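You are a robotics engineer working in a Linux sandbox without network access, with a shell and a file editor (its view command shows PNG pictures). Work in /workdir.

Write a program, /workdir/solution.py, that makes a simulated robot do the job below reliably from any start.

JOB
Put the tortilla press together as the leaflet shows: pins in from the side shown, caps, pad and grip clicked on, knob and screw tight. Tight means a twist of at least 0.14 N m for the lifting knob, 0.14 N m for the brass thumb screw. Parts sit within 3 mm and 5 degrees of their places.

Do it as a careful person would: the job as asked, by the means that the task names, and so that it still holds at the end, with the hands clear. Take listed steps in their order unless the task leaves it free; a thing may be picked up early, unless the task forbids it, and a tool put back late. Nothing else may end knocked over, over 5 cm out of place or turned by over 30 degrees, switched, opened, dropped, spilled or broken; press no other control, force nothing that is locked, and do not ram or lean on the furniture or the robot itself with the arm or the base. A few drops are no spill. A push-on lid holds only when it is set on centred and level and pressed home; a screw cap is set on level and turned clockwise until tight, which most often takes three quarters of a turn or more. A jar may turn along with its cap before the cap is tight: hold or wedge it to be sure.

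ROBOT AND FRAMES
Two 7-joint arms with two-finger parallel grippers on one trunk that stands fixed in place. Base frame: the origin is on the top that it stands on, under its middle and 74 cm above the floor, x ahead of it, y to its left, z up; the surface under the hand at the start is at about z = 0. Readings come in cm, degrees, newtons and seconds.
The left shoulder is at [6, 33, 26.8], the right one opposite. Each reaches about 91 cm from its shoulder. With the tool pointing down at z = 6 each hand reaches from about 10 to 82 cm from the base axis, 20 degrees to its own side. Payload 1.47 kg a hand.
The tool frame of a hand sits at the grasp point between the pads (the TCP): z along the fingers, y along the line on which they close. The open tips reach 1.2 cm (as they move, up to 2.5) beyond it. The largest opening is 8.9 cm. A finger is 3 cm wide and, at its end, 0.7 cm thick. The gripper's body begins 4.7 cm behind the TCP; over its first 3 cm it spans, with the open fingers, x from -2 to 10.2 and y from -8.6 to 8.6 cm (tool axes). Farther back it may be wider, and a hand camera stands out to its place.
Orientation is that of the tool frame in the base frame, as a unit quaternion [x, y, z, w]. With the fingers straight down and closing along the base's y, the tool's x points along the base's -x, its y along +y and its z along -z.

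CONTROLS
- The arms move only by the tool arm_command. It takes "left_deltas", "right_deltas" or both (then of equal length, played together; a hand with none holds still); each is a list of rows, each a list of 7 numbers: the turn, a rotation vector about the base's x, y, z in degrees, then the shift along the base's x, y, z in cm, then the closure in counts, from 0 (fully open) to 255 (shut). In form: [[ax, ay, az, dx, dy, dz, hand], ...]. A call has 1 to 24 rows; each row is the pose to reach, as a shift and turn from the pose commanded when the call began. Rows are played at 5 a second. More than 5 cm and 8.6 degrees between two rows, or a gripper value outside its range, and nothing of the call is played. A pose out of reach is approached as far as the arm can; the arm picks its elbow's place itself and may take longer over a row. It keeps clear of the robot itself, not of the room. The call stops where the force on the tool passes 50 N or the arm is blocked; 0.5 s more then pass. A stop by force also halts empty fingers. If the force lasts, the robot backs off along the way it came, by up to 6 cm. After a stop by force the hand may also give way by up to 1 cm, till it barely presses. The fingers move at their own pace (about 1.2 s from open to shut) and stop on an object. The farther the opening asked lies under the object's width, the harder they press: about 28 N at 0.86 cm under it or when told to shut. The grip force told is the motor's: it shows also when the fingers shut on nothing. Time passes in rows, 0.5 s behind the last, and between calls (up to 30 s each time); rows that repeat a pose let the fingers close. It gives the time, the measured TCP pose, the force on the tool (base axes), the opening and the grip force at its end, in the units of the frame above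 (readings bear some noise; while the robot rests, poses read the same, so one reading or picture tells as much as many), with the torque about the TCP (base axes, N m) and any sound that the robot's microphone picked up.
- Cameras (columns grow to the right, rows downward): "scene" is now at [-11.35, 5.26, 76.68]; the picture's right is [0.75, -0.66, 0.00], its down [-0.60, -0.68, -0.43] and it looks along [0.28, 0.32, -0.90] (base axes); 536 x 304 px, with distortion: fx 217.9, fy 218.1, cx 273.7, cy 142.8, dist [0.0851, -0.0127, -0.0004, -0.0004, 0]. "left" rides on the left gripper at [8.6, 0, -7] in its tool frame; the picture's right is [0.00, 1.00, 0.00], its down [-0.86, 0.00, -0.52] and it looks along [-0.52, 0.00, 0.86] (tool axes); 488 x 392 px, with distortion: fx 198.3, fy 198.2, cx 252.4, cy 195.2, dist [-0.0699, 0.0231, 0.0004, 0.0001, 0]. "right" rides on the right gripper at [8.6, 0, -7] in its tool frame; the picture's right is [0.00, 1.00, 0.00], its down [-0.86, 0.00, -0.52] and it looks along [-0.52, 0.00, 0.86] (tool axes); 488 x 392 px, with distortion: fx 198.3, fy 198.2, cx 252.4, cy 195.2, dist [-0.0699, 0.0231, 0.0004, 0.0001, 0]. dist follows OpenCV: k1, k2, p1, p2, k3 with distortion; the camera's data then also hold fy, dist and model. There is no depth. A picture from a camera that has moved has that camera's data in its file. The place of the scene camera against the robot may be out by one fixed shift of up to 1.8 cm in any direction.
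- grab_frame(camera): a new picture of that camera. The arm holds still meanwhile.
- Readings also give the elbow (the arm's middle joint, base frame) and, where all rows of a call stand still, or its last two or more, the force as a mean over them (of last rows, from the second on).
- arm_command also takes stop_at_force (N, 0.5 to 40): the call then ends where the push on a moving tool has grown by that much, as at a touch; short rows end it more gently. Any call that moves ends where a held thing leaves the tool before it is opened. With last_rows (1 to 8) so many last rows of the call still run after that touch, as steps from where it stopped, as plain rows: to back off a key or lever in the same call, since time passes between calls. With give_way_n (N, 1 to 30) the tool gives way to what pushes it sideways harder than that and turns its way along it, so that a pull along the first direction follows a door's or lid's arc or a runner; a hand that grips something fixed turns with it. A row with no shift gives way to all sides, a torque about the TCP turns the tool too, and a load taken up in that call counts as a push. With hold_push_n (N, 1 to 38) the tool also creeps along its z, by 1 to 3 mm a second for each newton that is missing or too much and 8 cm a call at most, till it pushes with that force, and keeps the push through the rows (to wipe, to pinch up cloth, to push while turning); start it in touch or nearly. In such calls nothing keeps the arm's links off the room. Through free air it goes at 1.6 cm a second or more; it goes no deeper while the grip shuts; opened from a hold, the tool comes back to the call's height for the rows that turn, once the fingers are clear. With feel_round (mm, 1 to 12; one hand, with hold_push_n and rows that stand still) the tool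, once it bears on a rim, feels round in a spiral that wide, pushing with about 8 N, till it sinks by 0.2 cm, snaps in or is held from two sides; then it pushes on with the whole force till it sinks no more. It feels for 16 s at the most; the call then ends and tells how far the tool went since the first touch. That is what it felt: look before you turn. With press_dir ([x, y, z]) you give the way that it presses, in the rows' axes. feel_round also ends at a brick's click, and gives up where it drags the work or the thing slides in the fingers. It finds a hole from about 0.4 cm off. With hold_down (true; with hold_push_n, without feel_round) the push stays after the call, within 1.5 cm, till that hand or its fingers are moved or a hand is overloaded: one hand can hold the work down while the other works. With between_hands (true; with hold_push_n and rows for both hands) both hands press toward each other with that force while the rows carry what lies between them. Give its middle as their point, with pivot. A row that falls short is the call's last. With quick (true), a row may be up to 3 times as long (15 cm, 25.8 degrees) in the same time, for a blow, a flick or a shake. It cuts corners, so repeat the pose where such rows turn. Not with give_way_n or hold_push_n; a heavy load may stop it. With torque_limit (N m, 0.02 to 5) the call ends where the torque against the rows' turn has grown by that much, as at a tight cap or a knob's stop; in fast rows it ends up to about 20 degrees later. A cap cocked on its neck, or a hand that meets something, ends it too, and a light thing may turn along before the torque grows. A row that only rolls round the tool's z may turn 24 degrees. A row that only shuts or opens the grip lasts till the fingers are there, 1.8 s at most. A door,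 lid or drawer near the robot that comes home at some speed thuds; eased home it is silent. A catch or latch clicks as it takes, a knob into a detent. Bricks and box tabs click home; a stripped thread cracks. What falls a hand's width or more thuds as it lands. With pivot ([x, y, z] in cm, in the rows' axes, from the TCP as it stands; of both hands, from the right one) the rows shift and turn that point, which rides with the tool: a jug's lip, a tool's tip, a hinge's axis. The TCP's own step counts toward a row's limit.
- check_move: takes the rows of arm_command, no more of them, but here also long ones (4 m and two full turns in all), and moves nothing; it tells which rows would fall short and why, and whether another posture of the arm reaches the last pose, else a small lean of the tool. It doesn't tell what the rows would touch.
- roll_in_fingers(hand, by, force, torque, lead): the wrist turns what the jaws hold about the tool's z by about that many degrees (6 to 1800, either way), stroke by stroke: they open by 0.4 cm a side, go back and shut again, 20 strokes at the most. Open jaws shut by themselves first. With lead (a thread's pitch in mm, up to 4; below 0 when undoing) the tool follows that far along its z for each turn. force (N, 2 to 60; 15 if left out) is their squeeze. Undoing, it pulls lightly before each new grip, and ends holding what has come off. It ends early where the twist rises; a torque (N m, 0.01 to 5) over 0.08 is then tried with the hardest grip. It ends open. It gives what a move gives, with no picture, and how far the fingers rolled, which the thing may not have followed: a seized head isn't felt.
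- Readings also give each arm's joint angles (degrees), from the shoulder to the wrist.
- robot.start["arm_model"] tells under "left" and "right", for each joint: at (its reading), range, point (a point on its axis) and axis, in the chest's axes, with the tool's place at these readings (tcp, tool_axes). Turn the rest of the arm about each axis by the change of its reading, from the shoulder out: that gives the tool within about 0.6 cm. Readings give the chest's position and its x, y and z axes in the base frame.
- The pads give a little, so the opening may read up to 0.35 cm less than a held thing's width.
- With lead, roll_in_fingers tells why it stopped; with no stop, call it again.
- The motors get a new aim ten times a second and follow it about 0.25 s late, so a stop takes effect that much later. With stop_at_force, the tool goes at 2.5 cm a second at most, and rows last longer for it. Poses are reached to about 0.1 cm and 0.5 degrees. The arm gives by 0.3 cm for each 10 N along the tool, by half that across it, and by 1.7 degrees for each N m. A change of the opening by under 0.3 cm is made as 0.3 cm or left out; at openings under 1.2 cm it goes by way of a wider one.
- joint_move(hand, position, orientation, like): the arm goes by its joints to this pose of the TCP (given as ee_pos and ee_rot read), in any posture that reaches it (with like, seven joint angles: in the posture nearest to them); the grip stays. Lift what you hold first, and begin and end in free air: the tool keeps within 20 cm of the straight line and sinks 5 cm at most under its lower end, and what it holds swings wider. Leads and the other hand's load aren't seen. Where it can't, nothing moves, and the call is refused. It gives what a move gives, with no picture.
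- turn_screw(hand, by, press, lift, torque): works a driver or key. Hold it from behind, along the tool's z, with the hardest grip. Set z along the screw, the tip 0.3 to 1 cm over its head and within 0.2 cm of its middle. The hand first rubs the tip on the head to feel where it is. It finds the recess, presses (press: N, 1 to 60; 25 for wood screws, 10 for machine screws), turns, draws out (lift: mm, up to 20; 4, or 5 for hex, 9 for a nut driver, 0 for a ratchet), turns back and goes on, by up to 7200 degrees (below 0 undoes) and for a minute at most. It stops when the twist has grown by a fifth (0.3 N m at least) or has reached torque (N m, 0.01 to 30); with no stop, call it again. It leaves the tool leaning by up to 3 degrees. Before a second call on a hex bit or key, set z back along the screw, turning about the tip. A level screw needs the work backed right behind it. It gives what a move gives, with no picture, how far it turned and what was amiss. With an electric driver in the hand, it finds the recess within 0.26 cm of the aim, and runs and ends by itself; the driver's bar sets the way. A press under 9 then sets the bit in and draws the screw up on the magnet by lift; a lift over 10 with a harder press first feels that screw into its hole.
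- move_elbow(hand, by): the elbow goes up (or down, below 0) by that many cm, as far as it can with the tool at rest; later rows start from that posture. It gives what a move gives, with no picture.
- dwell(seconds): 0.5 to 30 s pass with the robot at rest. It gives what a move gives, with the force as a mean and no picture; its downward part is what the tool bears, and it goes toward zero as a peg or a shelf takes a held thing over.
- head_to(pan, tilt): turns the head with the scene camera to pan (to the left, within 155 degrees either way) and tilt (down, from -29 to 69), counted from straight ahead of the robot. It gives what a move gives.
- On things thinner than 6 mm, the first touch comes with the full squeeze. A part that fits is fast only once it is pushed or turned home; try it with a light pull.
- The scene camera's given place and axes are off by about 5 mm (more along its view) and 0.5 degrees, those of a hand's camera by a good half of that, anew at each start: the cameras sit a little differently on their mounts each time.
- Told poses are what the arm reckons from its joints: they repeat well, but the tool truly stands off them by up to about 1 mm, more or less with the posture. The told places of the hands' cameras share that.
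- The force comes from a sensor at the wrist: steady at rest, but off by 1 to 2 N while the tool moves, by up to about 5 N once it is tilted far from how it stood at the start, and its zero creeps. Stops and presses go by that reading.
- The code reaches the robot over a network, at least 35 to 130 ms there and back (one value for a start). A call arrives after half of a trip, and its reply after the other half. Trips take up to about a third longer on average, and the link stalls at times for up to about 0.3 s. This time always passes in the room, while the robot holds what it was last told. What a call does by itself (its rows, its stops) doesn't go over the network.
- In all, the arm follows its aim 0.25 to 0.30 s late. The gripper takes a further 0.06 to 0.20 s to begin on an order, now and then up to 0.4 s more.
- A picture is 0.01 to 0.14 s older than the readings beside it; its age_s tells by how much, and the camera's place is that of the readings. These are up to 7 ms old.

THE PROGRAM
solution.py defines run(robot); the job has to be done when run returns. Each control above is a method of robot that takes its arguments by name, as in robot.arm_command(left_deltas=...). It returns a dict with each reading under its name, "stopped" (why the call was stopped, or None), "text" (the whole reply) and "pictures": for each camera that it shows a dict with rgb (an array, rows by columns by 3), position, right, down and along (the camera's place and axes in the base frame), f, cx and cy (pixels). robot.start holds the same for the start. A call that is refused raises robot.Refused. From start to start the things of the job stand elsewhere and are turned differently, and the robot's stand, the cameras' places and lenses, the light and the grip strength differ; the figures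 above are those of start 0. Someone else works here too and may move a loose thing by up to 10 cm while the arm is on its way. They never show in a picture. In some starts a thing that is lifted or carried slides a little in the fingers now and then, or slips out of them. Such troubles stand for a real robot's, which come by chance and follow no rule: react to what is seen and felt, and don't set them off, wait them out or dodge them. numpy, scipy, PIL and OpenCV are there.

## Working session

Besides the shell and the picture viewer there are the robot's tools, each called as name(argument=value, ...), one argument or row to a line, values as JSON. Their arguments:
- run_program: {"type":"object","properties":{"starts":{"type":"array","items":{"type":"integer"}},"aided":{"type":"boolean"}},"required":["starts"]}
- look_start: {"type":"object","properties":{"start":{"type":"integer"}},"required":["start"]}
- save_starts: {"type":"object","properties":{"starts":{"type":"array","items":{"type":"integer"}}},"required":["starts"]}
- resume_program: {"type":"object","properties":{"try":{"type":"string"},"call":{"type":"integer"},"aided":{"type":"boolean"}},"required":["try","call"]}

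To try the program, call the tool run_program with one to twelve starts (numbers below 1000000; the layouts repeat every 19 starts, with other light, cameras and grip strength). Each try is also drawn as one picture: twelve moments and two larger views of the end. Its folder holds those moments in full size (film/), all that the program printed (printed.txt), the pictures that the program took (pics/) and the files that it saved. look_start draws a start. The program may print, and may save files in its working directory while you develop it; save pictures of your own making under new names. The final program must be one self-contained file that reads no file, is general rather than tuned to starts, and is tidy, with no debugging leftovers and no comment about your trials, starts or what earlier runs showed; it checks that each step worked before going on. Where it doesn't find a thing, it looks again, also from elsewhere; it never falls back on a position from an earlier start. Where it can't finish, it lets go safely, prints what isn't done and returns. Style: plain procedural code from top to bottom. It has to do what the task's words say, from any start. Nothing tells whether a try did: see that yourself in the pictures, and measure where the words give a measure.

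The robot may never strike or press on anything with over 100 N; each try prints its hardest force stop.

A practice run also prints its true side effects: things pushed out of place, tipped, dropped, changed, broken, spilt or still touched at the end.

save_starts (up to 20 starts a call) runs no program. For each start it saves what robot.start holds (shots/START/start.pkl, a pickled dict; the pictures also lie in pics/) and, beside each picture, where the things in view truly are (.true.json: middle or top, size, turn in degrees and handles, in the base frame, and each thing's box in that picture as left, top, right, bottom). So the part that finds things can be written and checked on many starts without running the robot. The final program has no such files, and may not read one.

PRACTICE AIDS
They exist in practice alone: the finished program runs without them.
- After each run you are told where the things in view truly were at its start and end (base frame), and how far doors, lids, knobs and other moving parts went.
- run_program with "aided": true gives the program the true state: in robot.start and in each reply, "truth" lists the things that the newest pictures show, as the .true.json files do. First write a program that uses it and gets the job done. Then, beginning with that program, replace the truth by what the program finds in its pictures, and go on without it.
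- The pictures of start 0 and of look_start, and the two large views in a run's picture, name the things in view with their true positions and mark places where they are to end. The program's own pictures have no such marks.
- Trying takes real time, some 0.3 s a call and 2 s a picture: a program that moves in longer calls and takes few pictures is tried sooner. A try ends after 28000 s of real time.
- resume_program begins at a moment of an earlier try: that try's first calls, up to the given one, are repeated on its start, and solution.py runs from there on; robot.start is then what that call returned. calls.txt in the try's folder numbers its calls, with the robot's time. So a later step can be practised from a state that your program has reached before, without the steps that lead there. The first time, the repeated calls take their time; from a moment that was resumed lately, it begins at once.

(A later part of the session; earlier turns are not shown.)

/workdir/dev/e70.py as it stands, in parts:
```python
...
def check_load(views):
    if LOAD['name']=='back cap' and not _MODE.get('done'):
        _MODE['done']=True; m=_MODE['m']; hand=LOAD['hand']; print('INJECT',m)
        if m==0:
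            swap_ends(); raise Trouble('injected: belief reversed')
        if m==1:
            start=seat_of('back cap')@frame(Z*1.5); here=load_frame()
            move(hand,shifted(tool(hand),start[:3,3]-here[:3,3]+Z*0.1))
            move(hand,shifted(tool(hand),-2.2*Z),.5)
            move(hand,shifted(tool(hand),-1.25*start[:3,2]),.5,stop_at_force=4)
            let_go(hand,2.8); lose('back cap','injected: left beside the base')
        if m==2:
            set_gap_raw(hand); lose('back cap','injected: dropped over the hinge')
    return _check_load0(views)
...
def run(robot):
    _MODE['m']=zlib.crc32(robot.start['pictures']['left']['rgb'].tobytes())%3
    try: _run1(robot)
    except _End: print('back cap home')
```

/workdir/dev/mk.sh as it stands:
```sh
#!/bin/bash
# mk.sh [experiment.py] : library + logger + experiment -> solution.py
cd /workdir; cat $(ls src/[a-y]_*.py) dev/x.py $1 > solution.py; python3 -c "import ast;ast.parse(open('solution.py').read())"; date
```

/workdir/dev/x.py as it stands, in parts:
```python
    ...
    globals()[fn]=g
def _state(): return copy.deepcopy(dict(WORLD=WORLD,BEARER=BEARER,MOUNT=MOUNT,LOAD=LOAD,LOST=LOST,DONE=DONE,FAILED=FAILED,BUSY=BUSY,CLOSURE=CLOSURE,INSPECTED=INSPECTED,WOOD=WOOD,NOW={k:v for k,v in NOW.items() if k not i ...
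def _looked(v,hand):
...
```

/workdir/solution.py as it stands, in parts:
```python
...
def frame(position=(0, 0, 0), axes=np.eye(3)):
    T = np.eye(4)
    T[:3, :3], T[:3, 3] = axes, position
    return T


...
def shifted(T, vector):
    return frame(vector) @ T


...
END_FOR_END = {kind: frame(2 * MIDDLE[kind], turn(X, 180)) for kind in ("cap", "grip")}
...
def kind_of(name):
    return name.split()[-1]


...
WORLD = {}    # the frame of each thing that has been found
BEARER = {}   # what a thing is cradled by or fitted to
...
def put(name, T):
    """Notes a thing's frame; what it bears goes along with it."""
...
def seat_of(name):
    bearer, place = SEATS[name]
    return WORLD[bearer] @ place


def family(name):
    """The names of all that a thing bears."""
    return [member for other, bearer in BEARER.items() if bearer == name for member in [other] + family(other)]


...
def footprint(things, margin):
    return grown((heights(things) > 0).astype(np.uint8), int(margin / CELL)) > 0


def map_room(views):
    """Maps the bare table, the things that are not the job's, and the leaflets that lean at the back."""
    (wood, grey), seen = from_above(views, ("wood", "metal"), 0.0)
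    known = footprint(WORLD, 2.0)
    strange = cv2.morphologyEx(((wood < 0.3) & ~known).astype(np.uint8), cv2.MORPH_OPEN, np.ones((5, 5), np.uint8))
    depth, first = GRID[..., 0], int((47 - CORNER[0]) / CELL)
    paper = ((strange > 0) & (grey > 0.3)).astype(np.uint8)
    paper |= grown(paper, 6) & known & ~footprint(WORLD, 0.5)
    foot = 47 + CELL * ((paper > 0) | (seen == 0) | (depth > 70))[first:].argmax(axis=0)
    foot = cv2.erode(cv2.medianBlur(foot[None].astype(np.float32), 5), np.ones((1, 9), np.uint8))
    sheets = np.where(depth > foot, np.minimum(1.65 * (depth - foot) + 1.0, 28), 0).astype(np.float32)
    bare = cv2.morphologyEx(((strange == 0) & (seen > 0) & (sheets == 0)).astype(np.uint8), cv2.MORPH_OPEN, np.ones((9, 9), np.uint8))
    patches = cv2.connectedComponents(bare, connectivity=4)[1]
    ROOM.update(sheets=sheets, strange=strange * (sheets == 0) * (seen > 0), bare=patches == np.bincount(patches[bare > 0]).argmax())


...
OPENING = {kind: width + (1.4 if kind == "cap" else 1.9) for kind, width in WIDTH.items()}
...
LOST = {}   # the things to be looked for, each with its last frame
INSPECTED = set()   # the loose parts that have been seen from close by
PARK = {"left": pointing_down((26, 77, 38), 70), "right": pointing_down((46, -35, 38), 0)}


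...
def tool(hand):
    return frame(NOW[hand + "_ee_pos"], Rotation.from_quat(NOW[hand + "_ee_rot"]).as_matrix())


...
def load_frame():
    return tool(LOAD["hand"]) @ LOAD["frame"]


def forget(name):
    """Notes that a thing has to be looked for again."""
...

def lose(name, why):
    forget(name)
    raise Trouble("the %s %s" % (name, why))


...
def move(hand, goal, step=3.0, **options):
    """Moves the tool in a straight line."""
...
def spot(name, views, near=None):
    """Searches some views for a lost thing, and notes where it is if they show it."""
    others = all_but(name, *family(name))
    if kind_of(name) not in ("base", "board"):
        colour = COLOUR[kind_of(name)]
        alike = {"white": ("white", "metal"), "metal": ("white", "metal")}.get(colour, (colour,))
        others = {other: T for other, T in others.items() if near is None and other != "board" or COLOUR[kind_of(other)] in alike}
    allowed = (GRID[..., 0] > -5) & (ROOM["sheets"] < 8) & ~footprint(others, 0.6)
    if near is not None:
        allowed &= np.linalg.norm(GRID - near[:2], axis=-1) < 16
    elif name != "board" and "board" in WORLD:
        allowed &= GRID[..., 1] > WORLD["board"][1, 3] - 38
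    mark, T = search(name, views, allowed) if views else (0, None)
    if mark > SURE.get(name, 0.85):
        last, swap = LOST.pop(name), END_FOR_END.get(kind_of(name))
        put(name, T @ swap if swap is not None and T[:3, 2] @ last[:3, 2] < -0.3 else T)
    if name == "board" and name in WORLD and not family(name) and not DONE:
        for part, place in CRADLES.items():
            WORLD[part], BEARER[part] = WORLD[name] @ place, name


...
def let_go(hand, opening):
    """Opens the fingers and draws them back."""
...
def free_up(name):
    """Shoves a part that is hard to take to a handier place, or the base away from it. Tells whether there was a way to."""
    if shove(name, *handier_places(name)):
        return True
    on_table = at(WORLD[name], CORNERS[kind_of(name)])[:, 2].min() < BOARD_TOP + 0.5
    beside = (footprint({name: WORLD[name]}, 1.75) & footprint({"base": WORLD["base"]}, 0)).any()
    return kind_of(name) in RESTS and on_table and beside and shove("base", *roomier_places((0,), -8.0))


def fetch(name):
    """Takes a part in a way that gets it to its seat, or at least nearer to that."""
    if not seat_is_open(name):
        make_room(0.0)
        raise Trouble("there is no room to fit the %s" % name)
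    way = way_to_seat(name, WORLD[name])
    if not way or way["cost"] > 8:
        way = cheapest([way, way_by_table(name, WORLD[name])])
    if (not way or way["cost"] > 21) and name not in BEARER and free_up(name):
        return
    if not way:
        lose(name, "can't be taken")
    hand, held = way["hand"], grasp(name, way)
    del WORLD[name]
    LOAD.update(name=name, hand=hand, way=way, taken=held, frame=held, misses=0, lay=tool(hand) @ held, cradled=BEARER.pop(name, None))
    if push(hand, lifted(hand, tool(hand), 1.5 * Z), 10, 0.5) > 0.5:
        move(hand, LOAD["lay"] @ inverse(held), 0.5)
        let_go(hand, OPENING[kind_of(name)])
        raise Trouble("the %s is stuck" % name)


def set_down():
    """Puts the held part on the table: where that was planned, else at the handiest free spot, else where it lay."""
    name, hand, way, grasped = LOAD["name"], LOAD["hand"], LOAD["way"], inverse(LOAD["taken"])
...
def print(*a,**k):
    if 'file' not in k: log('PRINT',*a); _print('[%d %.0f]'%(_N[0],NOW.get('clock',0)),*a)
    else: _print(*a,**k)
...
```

View /workdir/v/t.png

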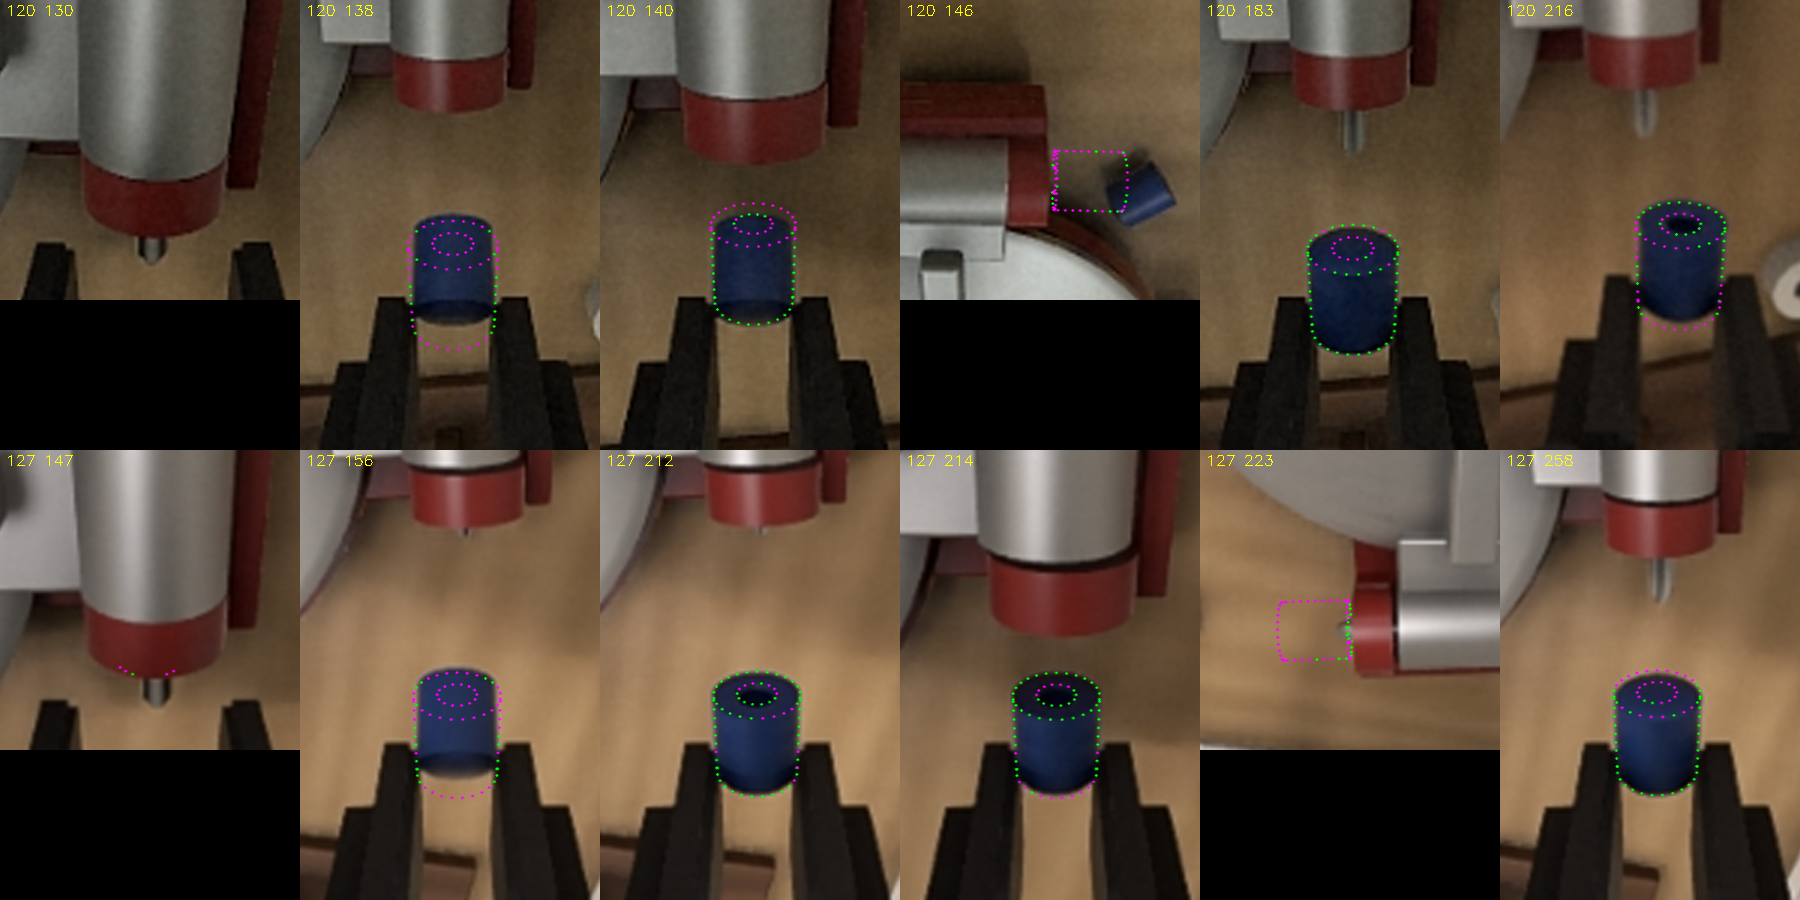

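```bash
cd /workdir && cat > dev/sub.py <<'E'
import glob
def sub(a,b):
    hits=[f for f in glob.glob('/workdir/src/*.py') if a in open(f).read()]
    assert len(hits)==1 and open(hits[0]).read().count(a)==1,(a,hits)
    s=open(hits[0]).read(); open(hits[0],'w').write(s.replace(a,b))
E
python3 - <<'E'
exec(open('/workdir/dev/sub.py').read())
sub('''INSPECTED = set()   # the loose parts that have been seen from close by
''','''INSPECTED = set()   # the loose parts that have been seen from close by
LAID = set()   # the parts that a hand has laid down, so that it is known which way round they are
''')
sub('''def lose(name, why):
    forget(name)
''','''def lose(name, why):
    forget(name)
    LAID.discard(name)
''')
sub('''        last, swap = LOST.pop(name), END_FOR_END.get(kind_of(name))
        put(name, T @ swap if swap is not None and T[:3, 2] @ last[:3, 2] < -0.3 else T)
''','''        last, known = LOST.pop(name), name == "grip" or kind_of(name) == "cap" and name in LAID
        put(name, T @ END_FOR_END[kind_of(name)] if known and T[:3, 2] @ last[:3, 2] < -0.3 else T)
''')
sub('''    let_go(hand, OPENING[kind_of(name)])
    forget(name)


def line_up''','''    let_go(hand, OPENING[kind_of(name)])
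    forget(name)
    LAID.add(name)


def line_up''')
sub('''    if (not way or way["cost"] > 21) and name not in BEARER and free_up(name):
''','''    overhead = {other: WORLD[other] for other in family("base") if kind_of(other) in ("pin", "cap")}
    if name not in BEARER and (not way or way["cost"] > 21 or within(name, overhead, 0.25)) and free_up(name):
''')
sub('''    beside = (footprint({name: WORLD[name]}, 1.75) & footprint({"base": WORLD["base"]}, 0)).any()
''','''    beside = within(name, {"base": WORLD["base"]}, 1.75)
''')
sub('''def map_room(views):''','''def within(name, things, margin):
    """Whether a part comes as near as a margin to some things, seen from above."""
    return bool((footprint({name: WORLD[name]}, margin) & footprint(things, 0)).any())


def map_room(views):''')
E
sed -i 's/INSPECTED=INSPECTED,/INSPECTED=INSPECTED,LAID=LAID,/' dev/x.py
python3 - <<'E'
s=open('/workdir/dev/e70.py').read()
s=s.replace("_MODE['m']=zlib.crc32(robot.start['pictures']['left']['rgb'].tobytes())%3","_MODE['m']=(1,1,2,1,3,3)[zlib.crc32(robot.start['pictures']['left']['rgb'].tobytes())%6]")
s=s.replace("        if m==2:","""        if m==3:
            move(hand,shifted(tool(hand),(seat_of('back cap')@frame(Z*0.7))[:3,3]-load_frame()[:3,3]+Z*2+WORLD['base'][:3,1]*-1.6))
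            move(hand,shifted(tool(hand),-4.3*Z),.5,stop_at_force=4)
            let_go(hand,2.4); lose('back cap','injected: left in the corner')
        if m==2:""")
open('/workdir/dev/e70.py','w').write(s)
E
dev/mk.sh dev/e70.py; sed -n '/^def free_up/,/^def set_down/p' solution.py
```

```text
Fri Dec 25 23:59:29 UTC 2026
def free_up(name):
    """Shoves a part that is hard to take to a handier place, or the base away from it. Tells whether there was a way to."""
    if shove(name, *handier_places(name)):
        return True
    on_table = at(WORLD[name], CORNERS[kind_of(name)])[:, 2].min() < BOARD_TOP + 0.5
    beside = within(name, {"base": WORLD["base"]}, 1.75)
    return kind_of(name) in RESTS and on_table and beside and shove("base", *roomier_places((0,), -8.0))


def fetch(name):
    """Takes a part in a way that gets it to its seat, or at least nearer to that."""
    if not seat_is_open(name):
        make_room(0.0)
        raise Trouble("there is no room to fit the %s" % name)
    way = way_to_seat(name, WORLD[name])
    if not way or way["cost"] > 8:
        way = cheapest([way, way_by_table(name, WORLD[name])])
    overhead = {other: WORLD[other] for other in family("base") if kind_of(other) in ("pin", "cap")}
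    if name not in BEARER and (not way or way["cost"] > 21 or within(name, overhead, 0.25)) and free_up(name):
        return
    if not way:
        lose(name, "can't be taken")
    hand, held = way["hand"], grasp(name, way)
    del WORLD[name]
    LOAD.update(name=name, hand=hand, way=way, taken=held, frame=held, misses=0, lay=tool(hand) @ held, cradled=BEARER.pop(name, None))
    if push(hand, lifted(hand, tool(hand), 1.5 * Z), 10, 0.5) > 0.5:
        move(hand, LOAD["lay"] @ inverse(held), 0.5)
        let_go(hand, OPENING[kind_of(name)])
        raise Trouble("the %s is stuck" % name)


def set_down():
```

run_program(
  starts=[116,118,120,121,124,125,127,122],
  aided=true,
)

```text
start 116: the program ran to its end; ended at 988 s after 440 calls; force stops 0; side effects: none; picture: runs/058_start116/film.png
truly, at the start (base frame, cm): press base middle [27.3, 28.8, 2.4], turned 102.0 degrees; press liner middle [39.7, 51.9, 1.2], turned -97.0 degrees; top plate middle [15.4, 52.4, 1.6], turned 141.0 degrees; press lever middle [36.3, 12.0, 3.3], turned -89.0 degrees; hinge pin middle [26.2, 2.6, 2.1], turned -179.0 degrees; hinge pin middle [31.2, 2.6, 2.1], turned -179.0 degrees; pin cap middle [26.4, -4.5, 1.6], turned -179.0 degrees; pin cap middle [31.4, -4.4, 1.6], turned -179.0 degrees; lever pad middle [52.4, -10.4, 0.7], turned 86.0 degrees; lifting knob middle [19.1, 8.4, 1.5], turned 16.0 degrees; brass thumb screw middle [45.0, 28.5, 1.3], turned -1.0 degrees; lever grip middle [43.3, 5.5, 1.9], turned -89.0 degrees; parts board middle [37.6, 4.6, 2.6], turned -89.0 degrees; sausage slice middle [42.0, -12.7, 1.5], turned -82.0 degrees; sausage slice middle [35.5, -12.7, 1.5], turned -90.0 degrees; cheese cube middle [42.0, -18.7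, 1.7], turned -82.0 degrees
truly, at the end (base frame, cm): press base middle [41.0, 46.7, 2.4], turned 119.0 degrees; press liner middle [40.2, 47.8, 3.4], turned 121.0 degrees; top plate middle [39.6, 46.0, 4.0], turned 120.0 degrees; press lever middle [36.3, 12.1, 3.3], turned -89.0 degrees; hinge pin middle [26.2, 2.6, 2.1], turned -179.0 degrees; hinge pin middle [32.8, 41.7, 3.5], turned -151.0 degrees; pin cap middle [26.4, -4.5, 1.6], turned -179.0 degrees; pin cap middle [30.7, 45.4, 3.5], turned -151.0 degrees; lever pad middle [52.4, -10.4, 0.7], turned 86.0 degrees; lifting knob middle [19.1, 8.4, 1.5], turned 16.0 degrees; brass thumb screw middle [45.0, 28.5, 1.3], turned -1.0 degrees; lever grip middle [43.3, 5.5, 1.9], turned -89.0 degrees; rubber pad middle [21.9, 47.9, 0.1], turned -80.0 degrees; skewer leaflet middle [63.4, -37.0, 13.3], turned -90.0 degrees; press leaflet middle [63.4, 27.5, 13.3], turned -90.0 degrees; skewer stand middle [37.5, -37.0, 1.5], turned -90.0 degrees
[142 289] INJECT 3
[146 296] back cap: the back cap injected: left in the corner
[170 336] back cap: the fingers met something on their way to the back cap
[244 535] back cap: the right hand did not get to [26. 40.  3.]
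[253 559] back cap: the right hand did not get to [26. 40.  3.]
[265 593] back cap: the left hand did not get to [26. 40.  3.]
[274 618] back cap: the left hand did not get to [26. 40.  3.]
[286 652] back cap: the right hand did not get to [26. 40.  3.]
[440 988] cpu 176
[440 988] back cap home

start 118: the program ran to its end; ended at 400 s after 210 calls; force stops 0; side effects: none; picture: runs/058_start118/film.png
truly, at the start (base frame, cm): press base middle [37.0, 27.6, 2.4], turned 74.0 degrees; press liner middle [45.0, 50.4, 1.2], turned 90.0 degrees; top plate middle [23.3, 52.1, 1.6], turned 134.0 degrees; press lever middle [31.7, 11.8, 3.3], turned -92.0 degrees; hinge pin middle [21.2, 2.9, 2.1], turned 178.0 degrees; hinge pin middle [26.2, 2.7, 2.1], turned 178.0 degrees; pin cap middle [21.0, -4.2, 1.6], turned 178.0 degrees; pin cap middle [26.0, -4.4, 1.6], turned 178.0 degrees; lever pad middle [36.4, -4.2, 1.5], turned -50.0 degrees; lifting knob middle [12.1, 0.8, 1.5], turned -12.0 degrees; brass thumb screw middle [51.4, -8.2, 1.3], turned -174.0 degrees; lever grip middle [38.4, 4.9, 1.9], turned -92.0 degrees; rubber pad middle [25.1, 48.8, 0.1], turned -87.0 degrees; sausage slice middle [42.0, -12.7, 1.5], turned -82.0 degrees; parts board middle [32.7, 4.3, 2.6], turned -92.0 degrees; sausage slice middle [35.5, -12.7, 1.5], turned -90.0 degrees
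truly, at the end (base frame, cm): press base middle [41.6, 23.6, 2.4], turned 79.0 degrees; press liner middle [41.9, 25.3, 3.4], turned 79.0 degrees; top plate middle [40.2, 24.0, 4.0], turned 79.0 degrees; press lever middle [31.7, 11.8, 3.3], turned -92.0 degrees; hinge pin middle [21.2, 2.9, 2.1], turned 178.0 degrees; hinge pin middle [32.1, 25.1, 3.5], turned -11.0 degrees; pin cap middle [21.0, -4.2, 1.6], turned 178.0 degrees; pin cap middle [33.0, 29.3, 3.5], turned 169.0 degrees; lever pad middle [36.4, -4.2, 1.5], turned -50.0 degrees; lifting knob middle [12.1, 0.8, 1.5], turned -12.0 degrees; brass thumb screw middle [51.4, -8.2, 1.3], turned -174.0 degrees; lever grip middle [38.4, 4.9, 1.9], turned -92.0 degrees; parts board middle [32.7, 4.3, 2.6], turned -92.0 degrees; rubber pad middle [25.1, 48.8, 0.1], turned -87.0 degrees; press leaflet middle [63.2, 26.2, 13.3], turned -90.0 degrees; skewer leaflet middle [63.4, -37.0, 13.3], turned -90.0 degrees
[137 254] INJECT 1
[142 261] back cap: the back cap injected: left beside the base
[210 400] cpu 72
[210 400] back cap home

start 120: the program ran to its end; ended at 286 s after 163 calls; force stops 0; side effects: none; picture: runs/058_start120/film.png
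truly, at the start (base frame, cm): press base middle [34.6, 30.3, 2.4], turned -93.0 degrees; press liner middle [41.2, 53.5, 1.2], turned 20.0 degrees; top plate middle [13.1, 52.6, 1.6], turned -100.0 degrees; press lever middle [35.3, 11.7, 3.3], turned -88.0 degrees; hinge pin middle [25.4, 2.0, 2.1], turned -178.0 degrees; hinge pin middle [30.4, 2.2, 2.1], turned -178.0 degrees; pin cap middle [25.7, -5.1, 1.6], turned -178.0 degrees; pin cap middle [30.7, -4.9, 1.6], turned -178.0 degrees; lever pad middle [49.3, 18.1, 0.7], turned 160.0 degrees; lifting knob middle [13.1, 10.5, 1.5], turned -124.0 degrees; brass thumb screw middle [34.8, 3.8, 2.1], turned -4.0 degrees; lever grip middle [42.5, 5.2, 1.9], turned -88.0 degrees; parts board middle [36.8, 4.2, 2.6], turned -88.0 degrees; sausage slice middle [42.0, -12.7, 1.5], turned -82.0 degrees; press leaflet middle [63.0, 26.6, 13.3], turned -90.0 degrees; sausage slice middle [35.5, -12.7, 1.5], turned -90.0 degrees
truly, at the end (base frame, cm): press base middle [34.6, 30.3, 2.4], turned -93.0 degrees; press liner middle [34.4, 28.8, 3.4], turned -94.0 degrees; top plate middle [36.0, 30.2, 4.0], turned -94.0 degrees; press lever middle [35.3, 11.7, 3.3], turned -88.0 degrees; hinge pin middle [25.4, 2.0, 2.1], turned -178.0 degrees; hinge pin middle [44.2, 30.2, 3.5], turned 176.0 degrees; pin cap middle [25.8, -5.1, 1.6], turned -178.0 degrees; pin cap middle [43.9, 25.9, 3.5], turned 176.0 degrees; lever pad middle [49.3, 18.1, 0.7], turned 160.0 degrees; lifting knob middle [13.1, 10.5, 1.5], turned -124.0 degrees; brass thumb screw middle [34.8, 3.7, 2.1], turned -4.0 degrees; lever grip middle [42.5, 5.2, 1.9], turned -88.0 degrees; press leaflet middle [63.0, 26.6, 13.3], turned -90.0 degrees;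 parts board middle [36.8, 4.2, 2.6], turned -88.0 degrees; rubber pad middle [21.3, 50.0, 0.1], turned -86.0 degrees; skewer leaflet middle [63.4, -37.0, 13.3], turned -90.0 degrees
[108 195] INJECT 3
[112 202] back cap: the back cap injected: left in the corner
[163 286] cpu 51
[163 286] back cap home

start 121: the program ran to its end; ended at 389 s after 205 calls; force stops 0; side effects: none; picture: runs/058_start121/film.png
truly, at the start (base frame, cm): press base middle [35.6, 35.3, 2.4], turned 87.0 degrees; press liner middle [30.6, 64.1, 1.3], turned -176.0 degrees; top plate middle [11.0, 57.2, 1.6], turned -92.0 degrees; press lever middle [32.7, 21.5, 3.3], turned -90.0 degrees; hinge pin middle [22.6, 12.2, 2.1], turned -180.0 degrees; hinge pin middle [27.6, 12.2, 2.1], turned -180.0 degrees; pin cap middle [22.6, 5.1, 1.6], turned 180.0 degrees; pin cap middle [27.6, 5.1, 1.6], turned 180.0 degrees; lever pad middle [54.0, 7.8, 0.7], turned 16.0 degrees; lifting knob middle [7.6, 12.0, 1.5], turned 177.0 degrees; brass thumb screw middle [17.0, 22.4, 1.3], turned -125.0 degrees; lever grip middle [39.7, 14.9, 1.9], turned -90.0 degrees; sausage slice middle [42.0, -2.7, 1.5], turned -82.0 degrees; cheese cube middle [42.0, -8.7, 1.7], turned -82.0 degrees; sausage slice middle [35.5, -2.7, 1.5], turned -90.0 degrees; cheese cube middle [35.5, -8.7, 1.7], turned -90.0 degrees
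truly, at the end (base frame, cm): press base middle [39.0, 33.8, 2.4], turned 85.0 degrees; press liner middle [39.0, 35.4, 3.4], turned 84.0 degrees; top plate middle [37.5, 34.0, 4.0], turned 84.0 degrees; press lever middle [32.7, 21.5, 3.3], turned -90.0 degrees; hinge pin middle [22.6, 12.2, 2.1], turned -180.0 degrees; hinge pin middle [29.4, 34.3, 3.5], turned -5.0 degrees; pin cap middle [22.6, 5.1, 1.6], turned 180.0 degrees; pin cap middle [29.8, 38.6, 3.5], turned -5.0 degrees; lever pad middle [54.0, 7.8, 0.7], turned 16.0 degrees; lifting knob middle [7.6, 12.0, 1.5], turned 177.0 degrees; brass thumb screw middle [17.0, 22.4, 1.3], turned -125.0 degrees; lever grip middle [39.7, 14.9, 1.9], turned -90.0 degrees; parts board middle [34.0, 14.0, 2.6], turned -90.0 degrees; rubber pad middle [17.3, 58.8, 0.1], turned -87.0 degrees; press leaflet middle [61.4, 40.8, 13.3], turned -88.0 degrees; skewer leaflet middle [63.4, -27.0, 13.3], turned -90.0 degrees
[133 243] INJECT 1
[138 250] back cap: the back cap injected: left beside the base
[205 389] cpu 74
[205 389] back cap home

start 124: the program ran to its end; ended at 705 s after 360 calls; force stops 0; side effects: none; picture: runs/058_start124/film.png
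truly, at the start (base frame, cm): press base middle [26.1, 24.6, 2.4], turned -92.0 degrees; press liner middle [43.1, 49.0, 1.2], turned -89.0 degrees; top plate middle [19.9, 48.9, 1.6], turned -162.0 degrees; press lever middle [32.7, 11.5, 3.3], turned -90.0 degrees; hinge pin middle [22.6, 2.2, 2.1], turned -180.0 degrees; hinge pin middle [27.6, 2.2, 2.1], turned -180.0 degrees; pin cap middle [22.6, -4.9, 1.6], turned 180.0 degrees; pin cap middle [27.6, -4.9, 1.6], turned 180.0 degrees; lever pad middle [17.9, 5.3, 0.7], turned -3.0 degrees; lifting knob middle [43.6, 24.9, 1.5], turned -126.0 degrees; brass thumb screw middle [51.4, -3.1, 1.3], turned 124.0 degrees; lever grip middle [39.7, 4.8, 1.9], turned -90.0 degrees; parts board middle [34.0, 4.0, 2.6], turned -90.0 degrees; sausage slice middle [35.5, -12.7, 1.5], turned -90.0 degrees; sausage slice middle [42.0, -12.7, 1.5], turned -82.0 degrees; sausage slice middle [29.0, -12.7, 1.5], turned -98.0 degrees
truly, at the end (base frame, cm): press base middle [30.1, 32.4, 2.4], turned -97.0 degrees; press liner middle [30.1, 30.8, 3.4], turned -93.0 degrees; top plate middle [31.6, 32.2, 4.0], turned -98.0 degrees; press lever middle [32.7, 11.5, 3.3], turned -90.0 degrees; hinge pin middle [22.6, 2.1, 2.1], turned -180.0 degrees; hinge pin middle [39.7, 31.6, 3.5], turned 173.0 degrees; pin cap middle [22.6, -4.9, 1.6], turned 180.0 degrees; pin cap middle [39.1, 27.4, 3.5], turned -7.0 degrees; lever pad middle [17.9, 5.3, 0.7], turned -3.0 degrees; lifting knob middle [43.6, 24.9, 1.5], turned -126.0 degrees; brass thumb screw middle [51.4, -3.1, 1.3], turned 124.0 degrees; lever grip middle [39.7, 4.8, 1.9], turned -90.0 degrees; press leaflet middle [62.4, 26.5, 13.3], turned -90.0 degrees; parts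 board middle [34.0, 4.0, 2.6], turned -90.0 degrees; rubber pad middle [25.7, 54.1, 0.1], turned -63.0 degrees; skewer leaflet middle [63.4, -37.0, 13.3], turned -90.0 degrees
[45 105] liner: the liner is not where it was
[143 260] INJECT 1
[148 267] back cap: the back cap injected: left beside the base
[176 315] back cap: the back cap has turned in the fingers
[215 381] back cap: the back pin has slid back
[246 442] back cap: the back cap has not clicked
[265 483] back cap: the back cap is not on its seat
[298 568] back cap: the right hand did not get to [24. 15.  4.]
[360 705] cpu 107
[360 705] back cap home

start 125: the program ran to its end; ended at 522 s after 270 calls; force stops 0; side effects: none; picture: runs/058_start125/film.png
truly, at the start (base frame, cm): press base middle [25.5, 18.3, 2.4], turned -102.0 degrees; press liner middle [41.3, 41.6, 1.2], turned -66.0 degrees; top plate middle [20.8, 39.9, 1.6], turned 2.0 degrees; press lever middle [35.0, 2.5, 3.3], turned -85.0 degrees; hinge pin middle [25.7, -7.8, 2.1], turned -175.0 degrees; hinge pin middle [30.7, -7.3, 2.1], turned -175.0 degrees; pin cap middle [26.5, -14.8, 1.6], turned -175.0 degrees; pin cap middle [31.4, -14.3, 1.6], turned -175.0 degrees; lever pad middle [50.1, -3.9, 1.5], turned -179.0 degrees; lifting knob middle [20.2, -24.9, 1.5], turned 137.0 degrees; brass thumb screw middle [43.1, -17.4, 1.2], turned 11.0 degrees; lever grip middle [42.6, -3.5, 1.9], turned -85.0 degrees; sausage slice middle [35.5, -22.7, 1.5], turned -90.0 degrees; sausage slice middle [42.0, -22.7, 1.5], turned -82.0 degrees; parts board middle [37.0, -4.9, 2.6], turned -85.0 degrees; sausage slice middle [29.0, -22.7, 1.5], turned -98.0 degrees
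truly, at the end (base frame, cm): press base middle [33.6, 21.8, 2.4], turned -99.0 degrees; press liner middle [33.5, 20.5, 3.4], turned -99.0 degrees; top plate middle [35.0, 21.4, 4.0], turned -98.0 degrees; press lever middle [35.0, 2.5, 3.3], turned -85.0 degrees; hinge pin middle [25.8, -7.8, 2.1], turned -175.0 degrees; hinge pin middle [43.2, 20.7, 3.5], turned 171.0 degrees; pin cap middle [42.5, 16.5, 3.5], turned 171.0 degrees; lever pad middle [50.1, -3.9, 1.5], turned -179.0 degrees; lifting knob middle [20.2, -24.9, 1.5], turned 137.0 degrees; lever grip middle [42.6, -3.5, 1.9], turned -85.0 degrees; press leaflet middle [63.1, 16.6, 13.3], turned -90.0 degrees; parts board middle [37.0, -4.9, 2.6], turned -85.0 degrees; rubber pad middle [20.2, 36.9, 0.1], turned -94.0 degrees; sausage slice middle [35.5, -22.7, 1.5], turned -90.0 degrees; sausage slice middle [29.0, -22.7, 1.5], turned -98.0 degrees
[122 232] INJECT 3
[126 239] back cap: the back cap injected: left in the corner
[211 410] back cap: the back cap is held the wrong way round
[270 522] cpu 92
[270 522] back cap home

start 127: the program ran to its end; ended at 369 s after 214 calls; force stops 0; side effects: none; picture: runs/058_start127/film.png
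truly, at the start (base frame, cm): press base middle [32.2, 28.7, 2.4], turned -79.0 degrees; press liner middle [41.6, 52.1, 1.2], turned -107.0 degrees; top plate middle [15.6, 51.5, 1.6], turned 91.0 degrees; press lever middle [33.5, 12.3, 3.3], turned -91.0 degrees; hinge pin middle [23.2, 3.1, 2.1], turned 179.0 degrees; hinge pin middle [28.2, 3.0, 2.1], turned 179.0 degrees; pin cap middle [23.2, -4.0, 1.6], turned 179.0 degrees; pin cap middle [28.2, -4.1, 1.6], turned 179.0 degrees; lever pad middle [6.4, -10.7, 0.7], turned -144.0 degrees; lifting knob middle [13.2, 0.0, 1.5], turned -79.0 degrees; brass thumb screw middle [50.5, 7.2, 1.3], turned -146.0 degrees; lever grip middle [40.4, 5.5, 1.9], turned -91.0 degrees; sausage slice middle [42.0, -12.7, 1.5], turned -82.0 degrees; parts board middle [34.6, 4.8, 2.6], turned -91.0 degrees; sausage slice middle [35.5, -12.7, 1.5], turned -90.0 degrees; cheese cube middle [42.0, -18.7, 1.7], turned -82.0 degrees
truly, at the end (base frame, cm): press base middle [35.7, 29.7, 2.4], turned -80.0 degrees; press liner middle [36.1, 28.3, 3.4], turned -80.0 degrees; top plate middle [37.1, 29.9, 4.0], turned -80.0 degrees; press lever middle [33.5, 12.3, 3.3], turned -91.0 degrees; hinge pin middle [23.2, 3.1, 2.1], turned 179.0 degrees; hinge pin middle [45.1, 31.9, 3.5], turned -170.0 degrees; pin cap middle [23.2, -4.0, 1.6], turned 179.0 degrees; pin cap middle [45.8, 27.7, 3.5], turned -170.0 degrees; lever pad middle [6.4, -10.7, 0.7], turned -144.0 degrees; lifting knob middle [13.2, 0.0, 1.5], turned -79.0 degrees; brass thumb screw middle [50.5, 7.2, 1.3], turned -146.0 degrees; lever grip middle [40.4, 5.5, 1.9], turned -91.0 degrees; press leaflet middle [63.4, 27.5, 13.3], turned -90.0 degrees; parts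 board middle [34.6, 4.8, 2.6], turned -91.0 degrees; skewer leaflet middle [63.4, -37.0, 13.3], turned -90.0 degrees; skewer stand middle [37.5, -37.0, 1.5], turned -90.0 degrees
[134 230] INJECT 3
[138 236] back cap: the back cap injected: left in the corner
[214 369] cpu 62
[214 369] back cap home

start 122: the program ran to its end; ended at 625 s after 333 calls; force stops 0; side effects: none; picture: runs/058_start122/film.png
truly, at the start (base frame, cm): press base middle [22.6, 17.1, 2.4], turned -108.0 degrees; press liner middle [44.6, 38.5, 1.2], turned -92.0 degrees; top plate middle [23.5, 40.9, 1.6], turned -66.0 degrees; press lever middle [32.7, 1.5, 3.3], turned -90.0 degrees; hinge pin middle [22.6, -7.8, 2.1], turned -180.0 degrees; hinge pin middle [27.6, -7.8, 2.1], turned -180.0 degrees; pin cap middle [22.6, -14.9, 1.6], turned 180.0 degrees; pin cap middle [27.6, -14.9, 1.6], turned 180.0 degrees; lever pad middle [41.2, 10.2, 0.7], turned -128.0 degrees; lifting knob middle [11.1, -0.4, 1.5], turned -50.0 degrees; brass thumb screw middle [17.3, -19.0, 1.3], turned 159.0 degrees; lever grip middle [39.7, -5.1, 1.9], turned -90.0 degrees; parts board middle [34.0, -6.0, 2.6], turned -90.0 degrees; sausage slice middle [42.0, -22.7, 1.5], turned -82.0 degrees; sausage slice middle [35.5, -22.7, 1.5], turned -90.0 degrees; sausage slice middle [29.0, -22.7, 1.5], turned -98.0 degrees
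truly, at the end (base frame, cm): press base middle [31.7, 22.4, 2.4], turned -124.0 degrees; press liner middle [31.0, 21.0, 3.4], turned -122.0 degrees; top plate middle [32.9, 21.5, 4.0], turned -123.0 degrees; press lever middle [32.7, 1.5, 3.3], turned -90.0 degrees; hinge pin middle [22.6, -7.8, 2.1], turned -180.0 degrees; hinge pin middle [39.9, 17.3, 3.5], turned 146.0 degrees; pin cap middle [22.7, -14.9, 1.6], turned -180.0 degrees; pin cap middle [37.5, 13.8, 3.5], turned 146.0 degrees; lever pad middle [41.2, 10.2, 0.7], turned -128.0 degrees; lifting knob middle [11.1, -0.4, 1.5], turned -50.0 degrees; brass thumb screw middle [17.3, -19.0, 1.3], turned 159.0 degrees; lever grip middle [39.7, -5.1, 1.9], turned -90.0 degrees; press leaflet middle [63.2, 20.2, 13.3], turned -90.0 degrees; parts board middle [34.0, -6.0, 2.6], turned -90.0 degrees; rubber pad middle [26.0, 42.9, 0.1], turned -68.0 degrees; skewer leaflet middle [63.4, -47.0, 13.3], turned -90.0 degrees
[30 81] liner: the base is not where it was
[166 302] INJECT 1
[171 310] back cap: the back cap injected: left beside the base
[248 468] back cap: the back cap is held the wrong way round
[333 625] cpu 110
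[333 625] back cap home
```

```bash
cd /workdir && ls && ls src && cp -r src old/src_058 2>/dev/null; cat dev/mk.sh; cat src/[a-y]_*.py > solution.py && python3 -c "import ast;ast.parse(open('solution.py').read());print('ok')" && wc solution.py && grep -n -i -E "truth|open\(|pickle|debug|start [0-9]|trial" solution.py
```

```text
all_true.txt
dev
old
pics
runs
shots
solution.py
src
start0
v
a_head.py
b_shapes.py
c_parts.py
d_fit.py
e_fit.py
f_arms.py
g_find.py
h_room.py
i_plan.py
j_motion.py
k_watch.py
l_steps.py
m_secure.py
n_run.py
#!/bin/bash
# mk.sh [experiment.py] : library + logger + experiment -> solution.py
cd /workdir; cat $(ls src/[a-y]_*.py) dev/x.py $1 > solution.py; python3 -c "import ast;ast.parse(open('solution.py').read())"; date
ok
  2011  13590 101703 solution.py
1052:def seat_is_open(name):
1685:    if not seat_is_open(name):
```

```bash
cd /workdir && ls runs | tail -30; for s in 116 124; do echo == $s; ls runs/058_start$s; grep -v "^ " runs/058_start$s/printed.txt | head -60; done
```

```text
055_start118
055_start119
055_start120
055_start121
055_start122
055_start123
055_start124
055_start125
055_start126
055_start127
057_start116
057_start117
057_start118
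057_start119
057_start120
057_start121
057_start122
057_start123
057_start124
057_start125
057_start126
057_start127
058_start116
058_start118
058_start120
058_start121
058_start122
058_start124
058_start125
058_start127
== 116
calls.txt
film
film.png
log.pkl
log.txt
pics
printed.txt
solution.py
[142 289] INJECT 3
[146 296] back cap: the back cap injected: left in the corner
[170 336] back cap: the fingers met something on their way to the back cap
[244 535] back cap: the right hand did not get to [26. 40.  3.]
[253 559] back cap: the right hand did not get to [26. 40.  3.]
[265 593] back cap: the left hand did not get to [26. 40.  3.]
[274 618] back cap: the left hand did not get to [26. 40.  3.]
[286 652] back cap: the right hand did not get to [26. 40.  3.]
[440 988] cpu 176
[440 988] back cap home
== 124
calls.txt
film
film.png
log.pkl
log.txt
pics
printed.txt
solution.py
[45 105] liner: the liner is not where it was
[143 260] INJECT 1
[148 267] back cap: the back cap injected: left beside the base
[176 315] back cap: the back cap has turned in the fingers
[215 381] back cap: the back pin has slid back
[246 442] back cap: the back cap has not clicked
[265 483] back cap: the back cap is not on its seat
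[298 568] back cap: the right hand did not get to [24. 15.  4.]
[360 705] cpu 107
[360 705] back cap home
```

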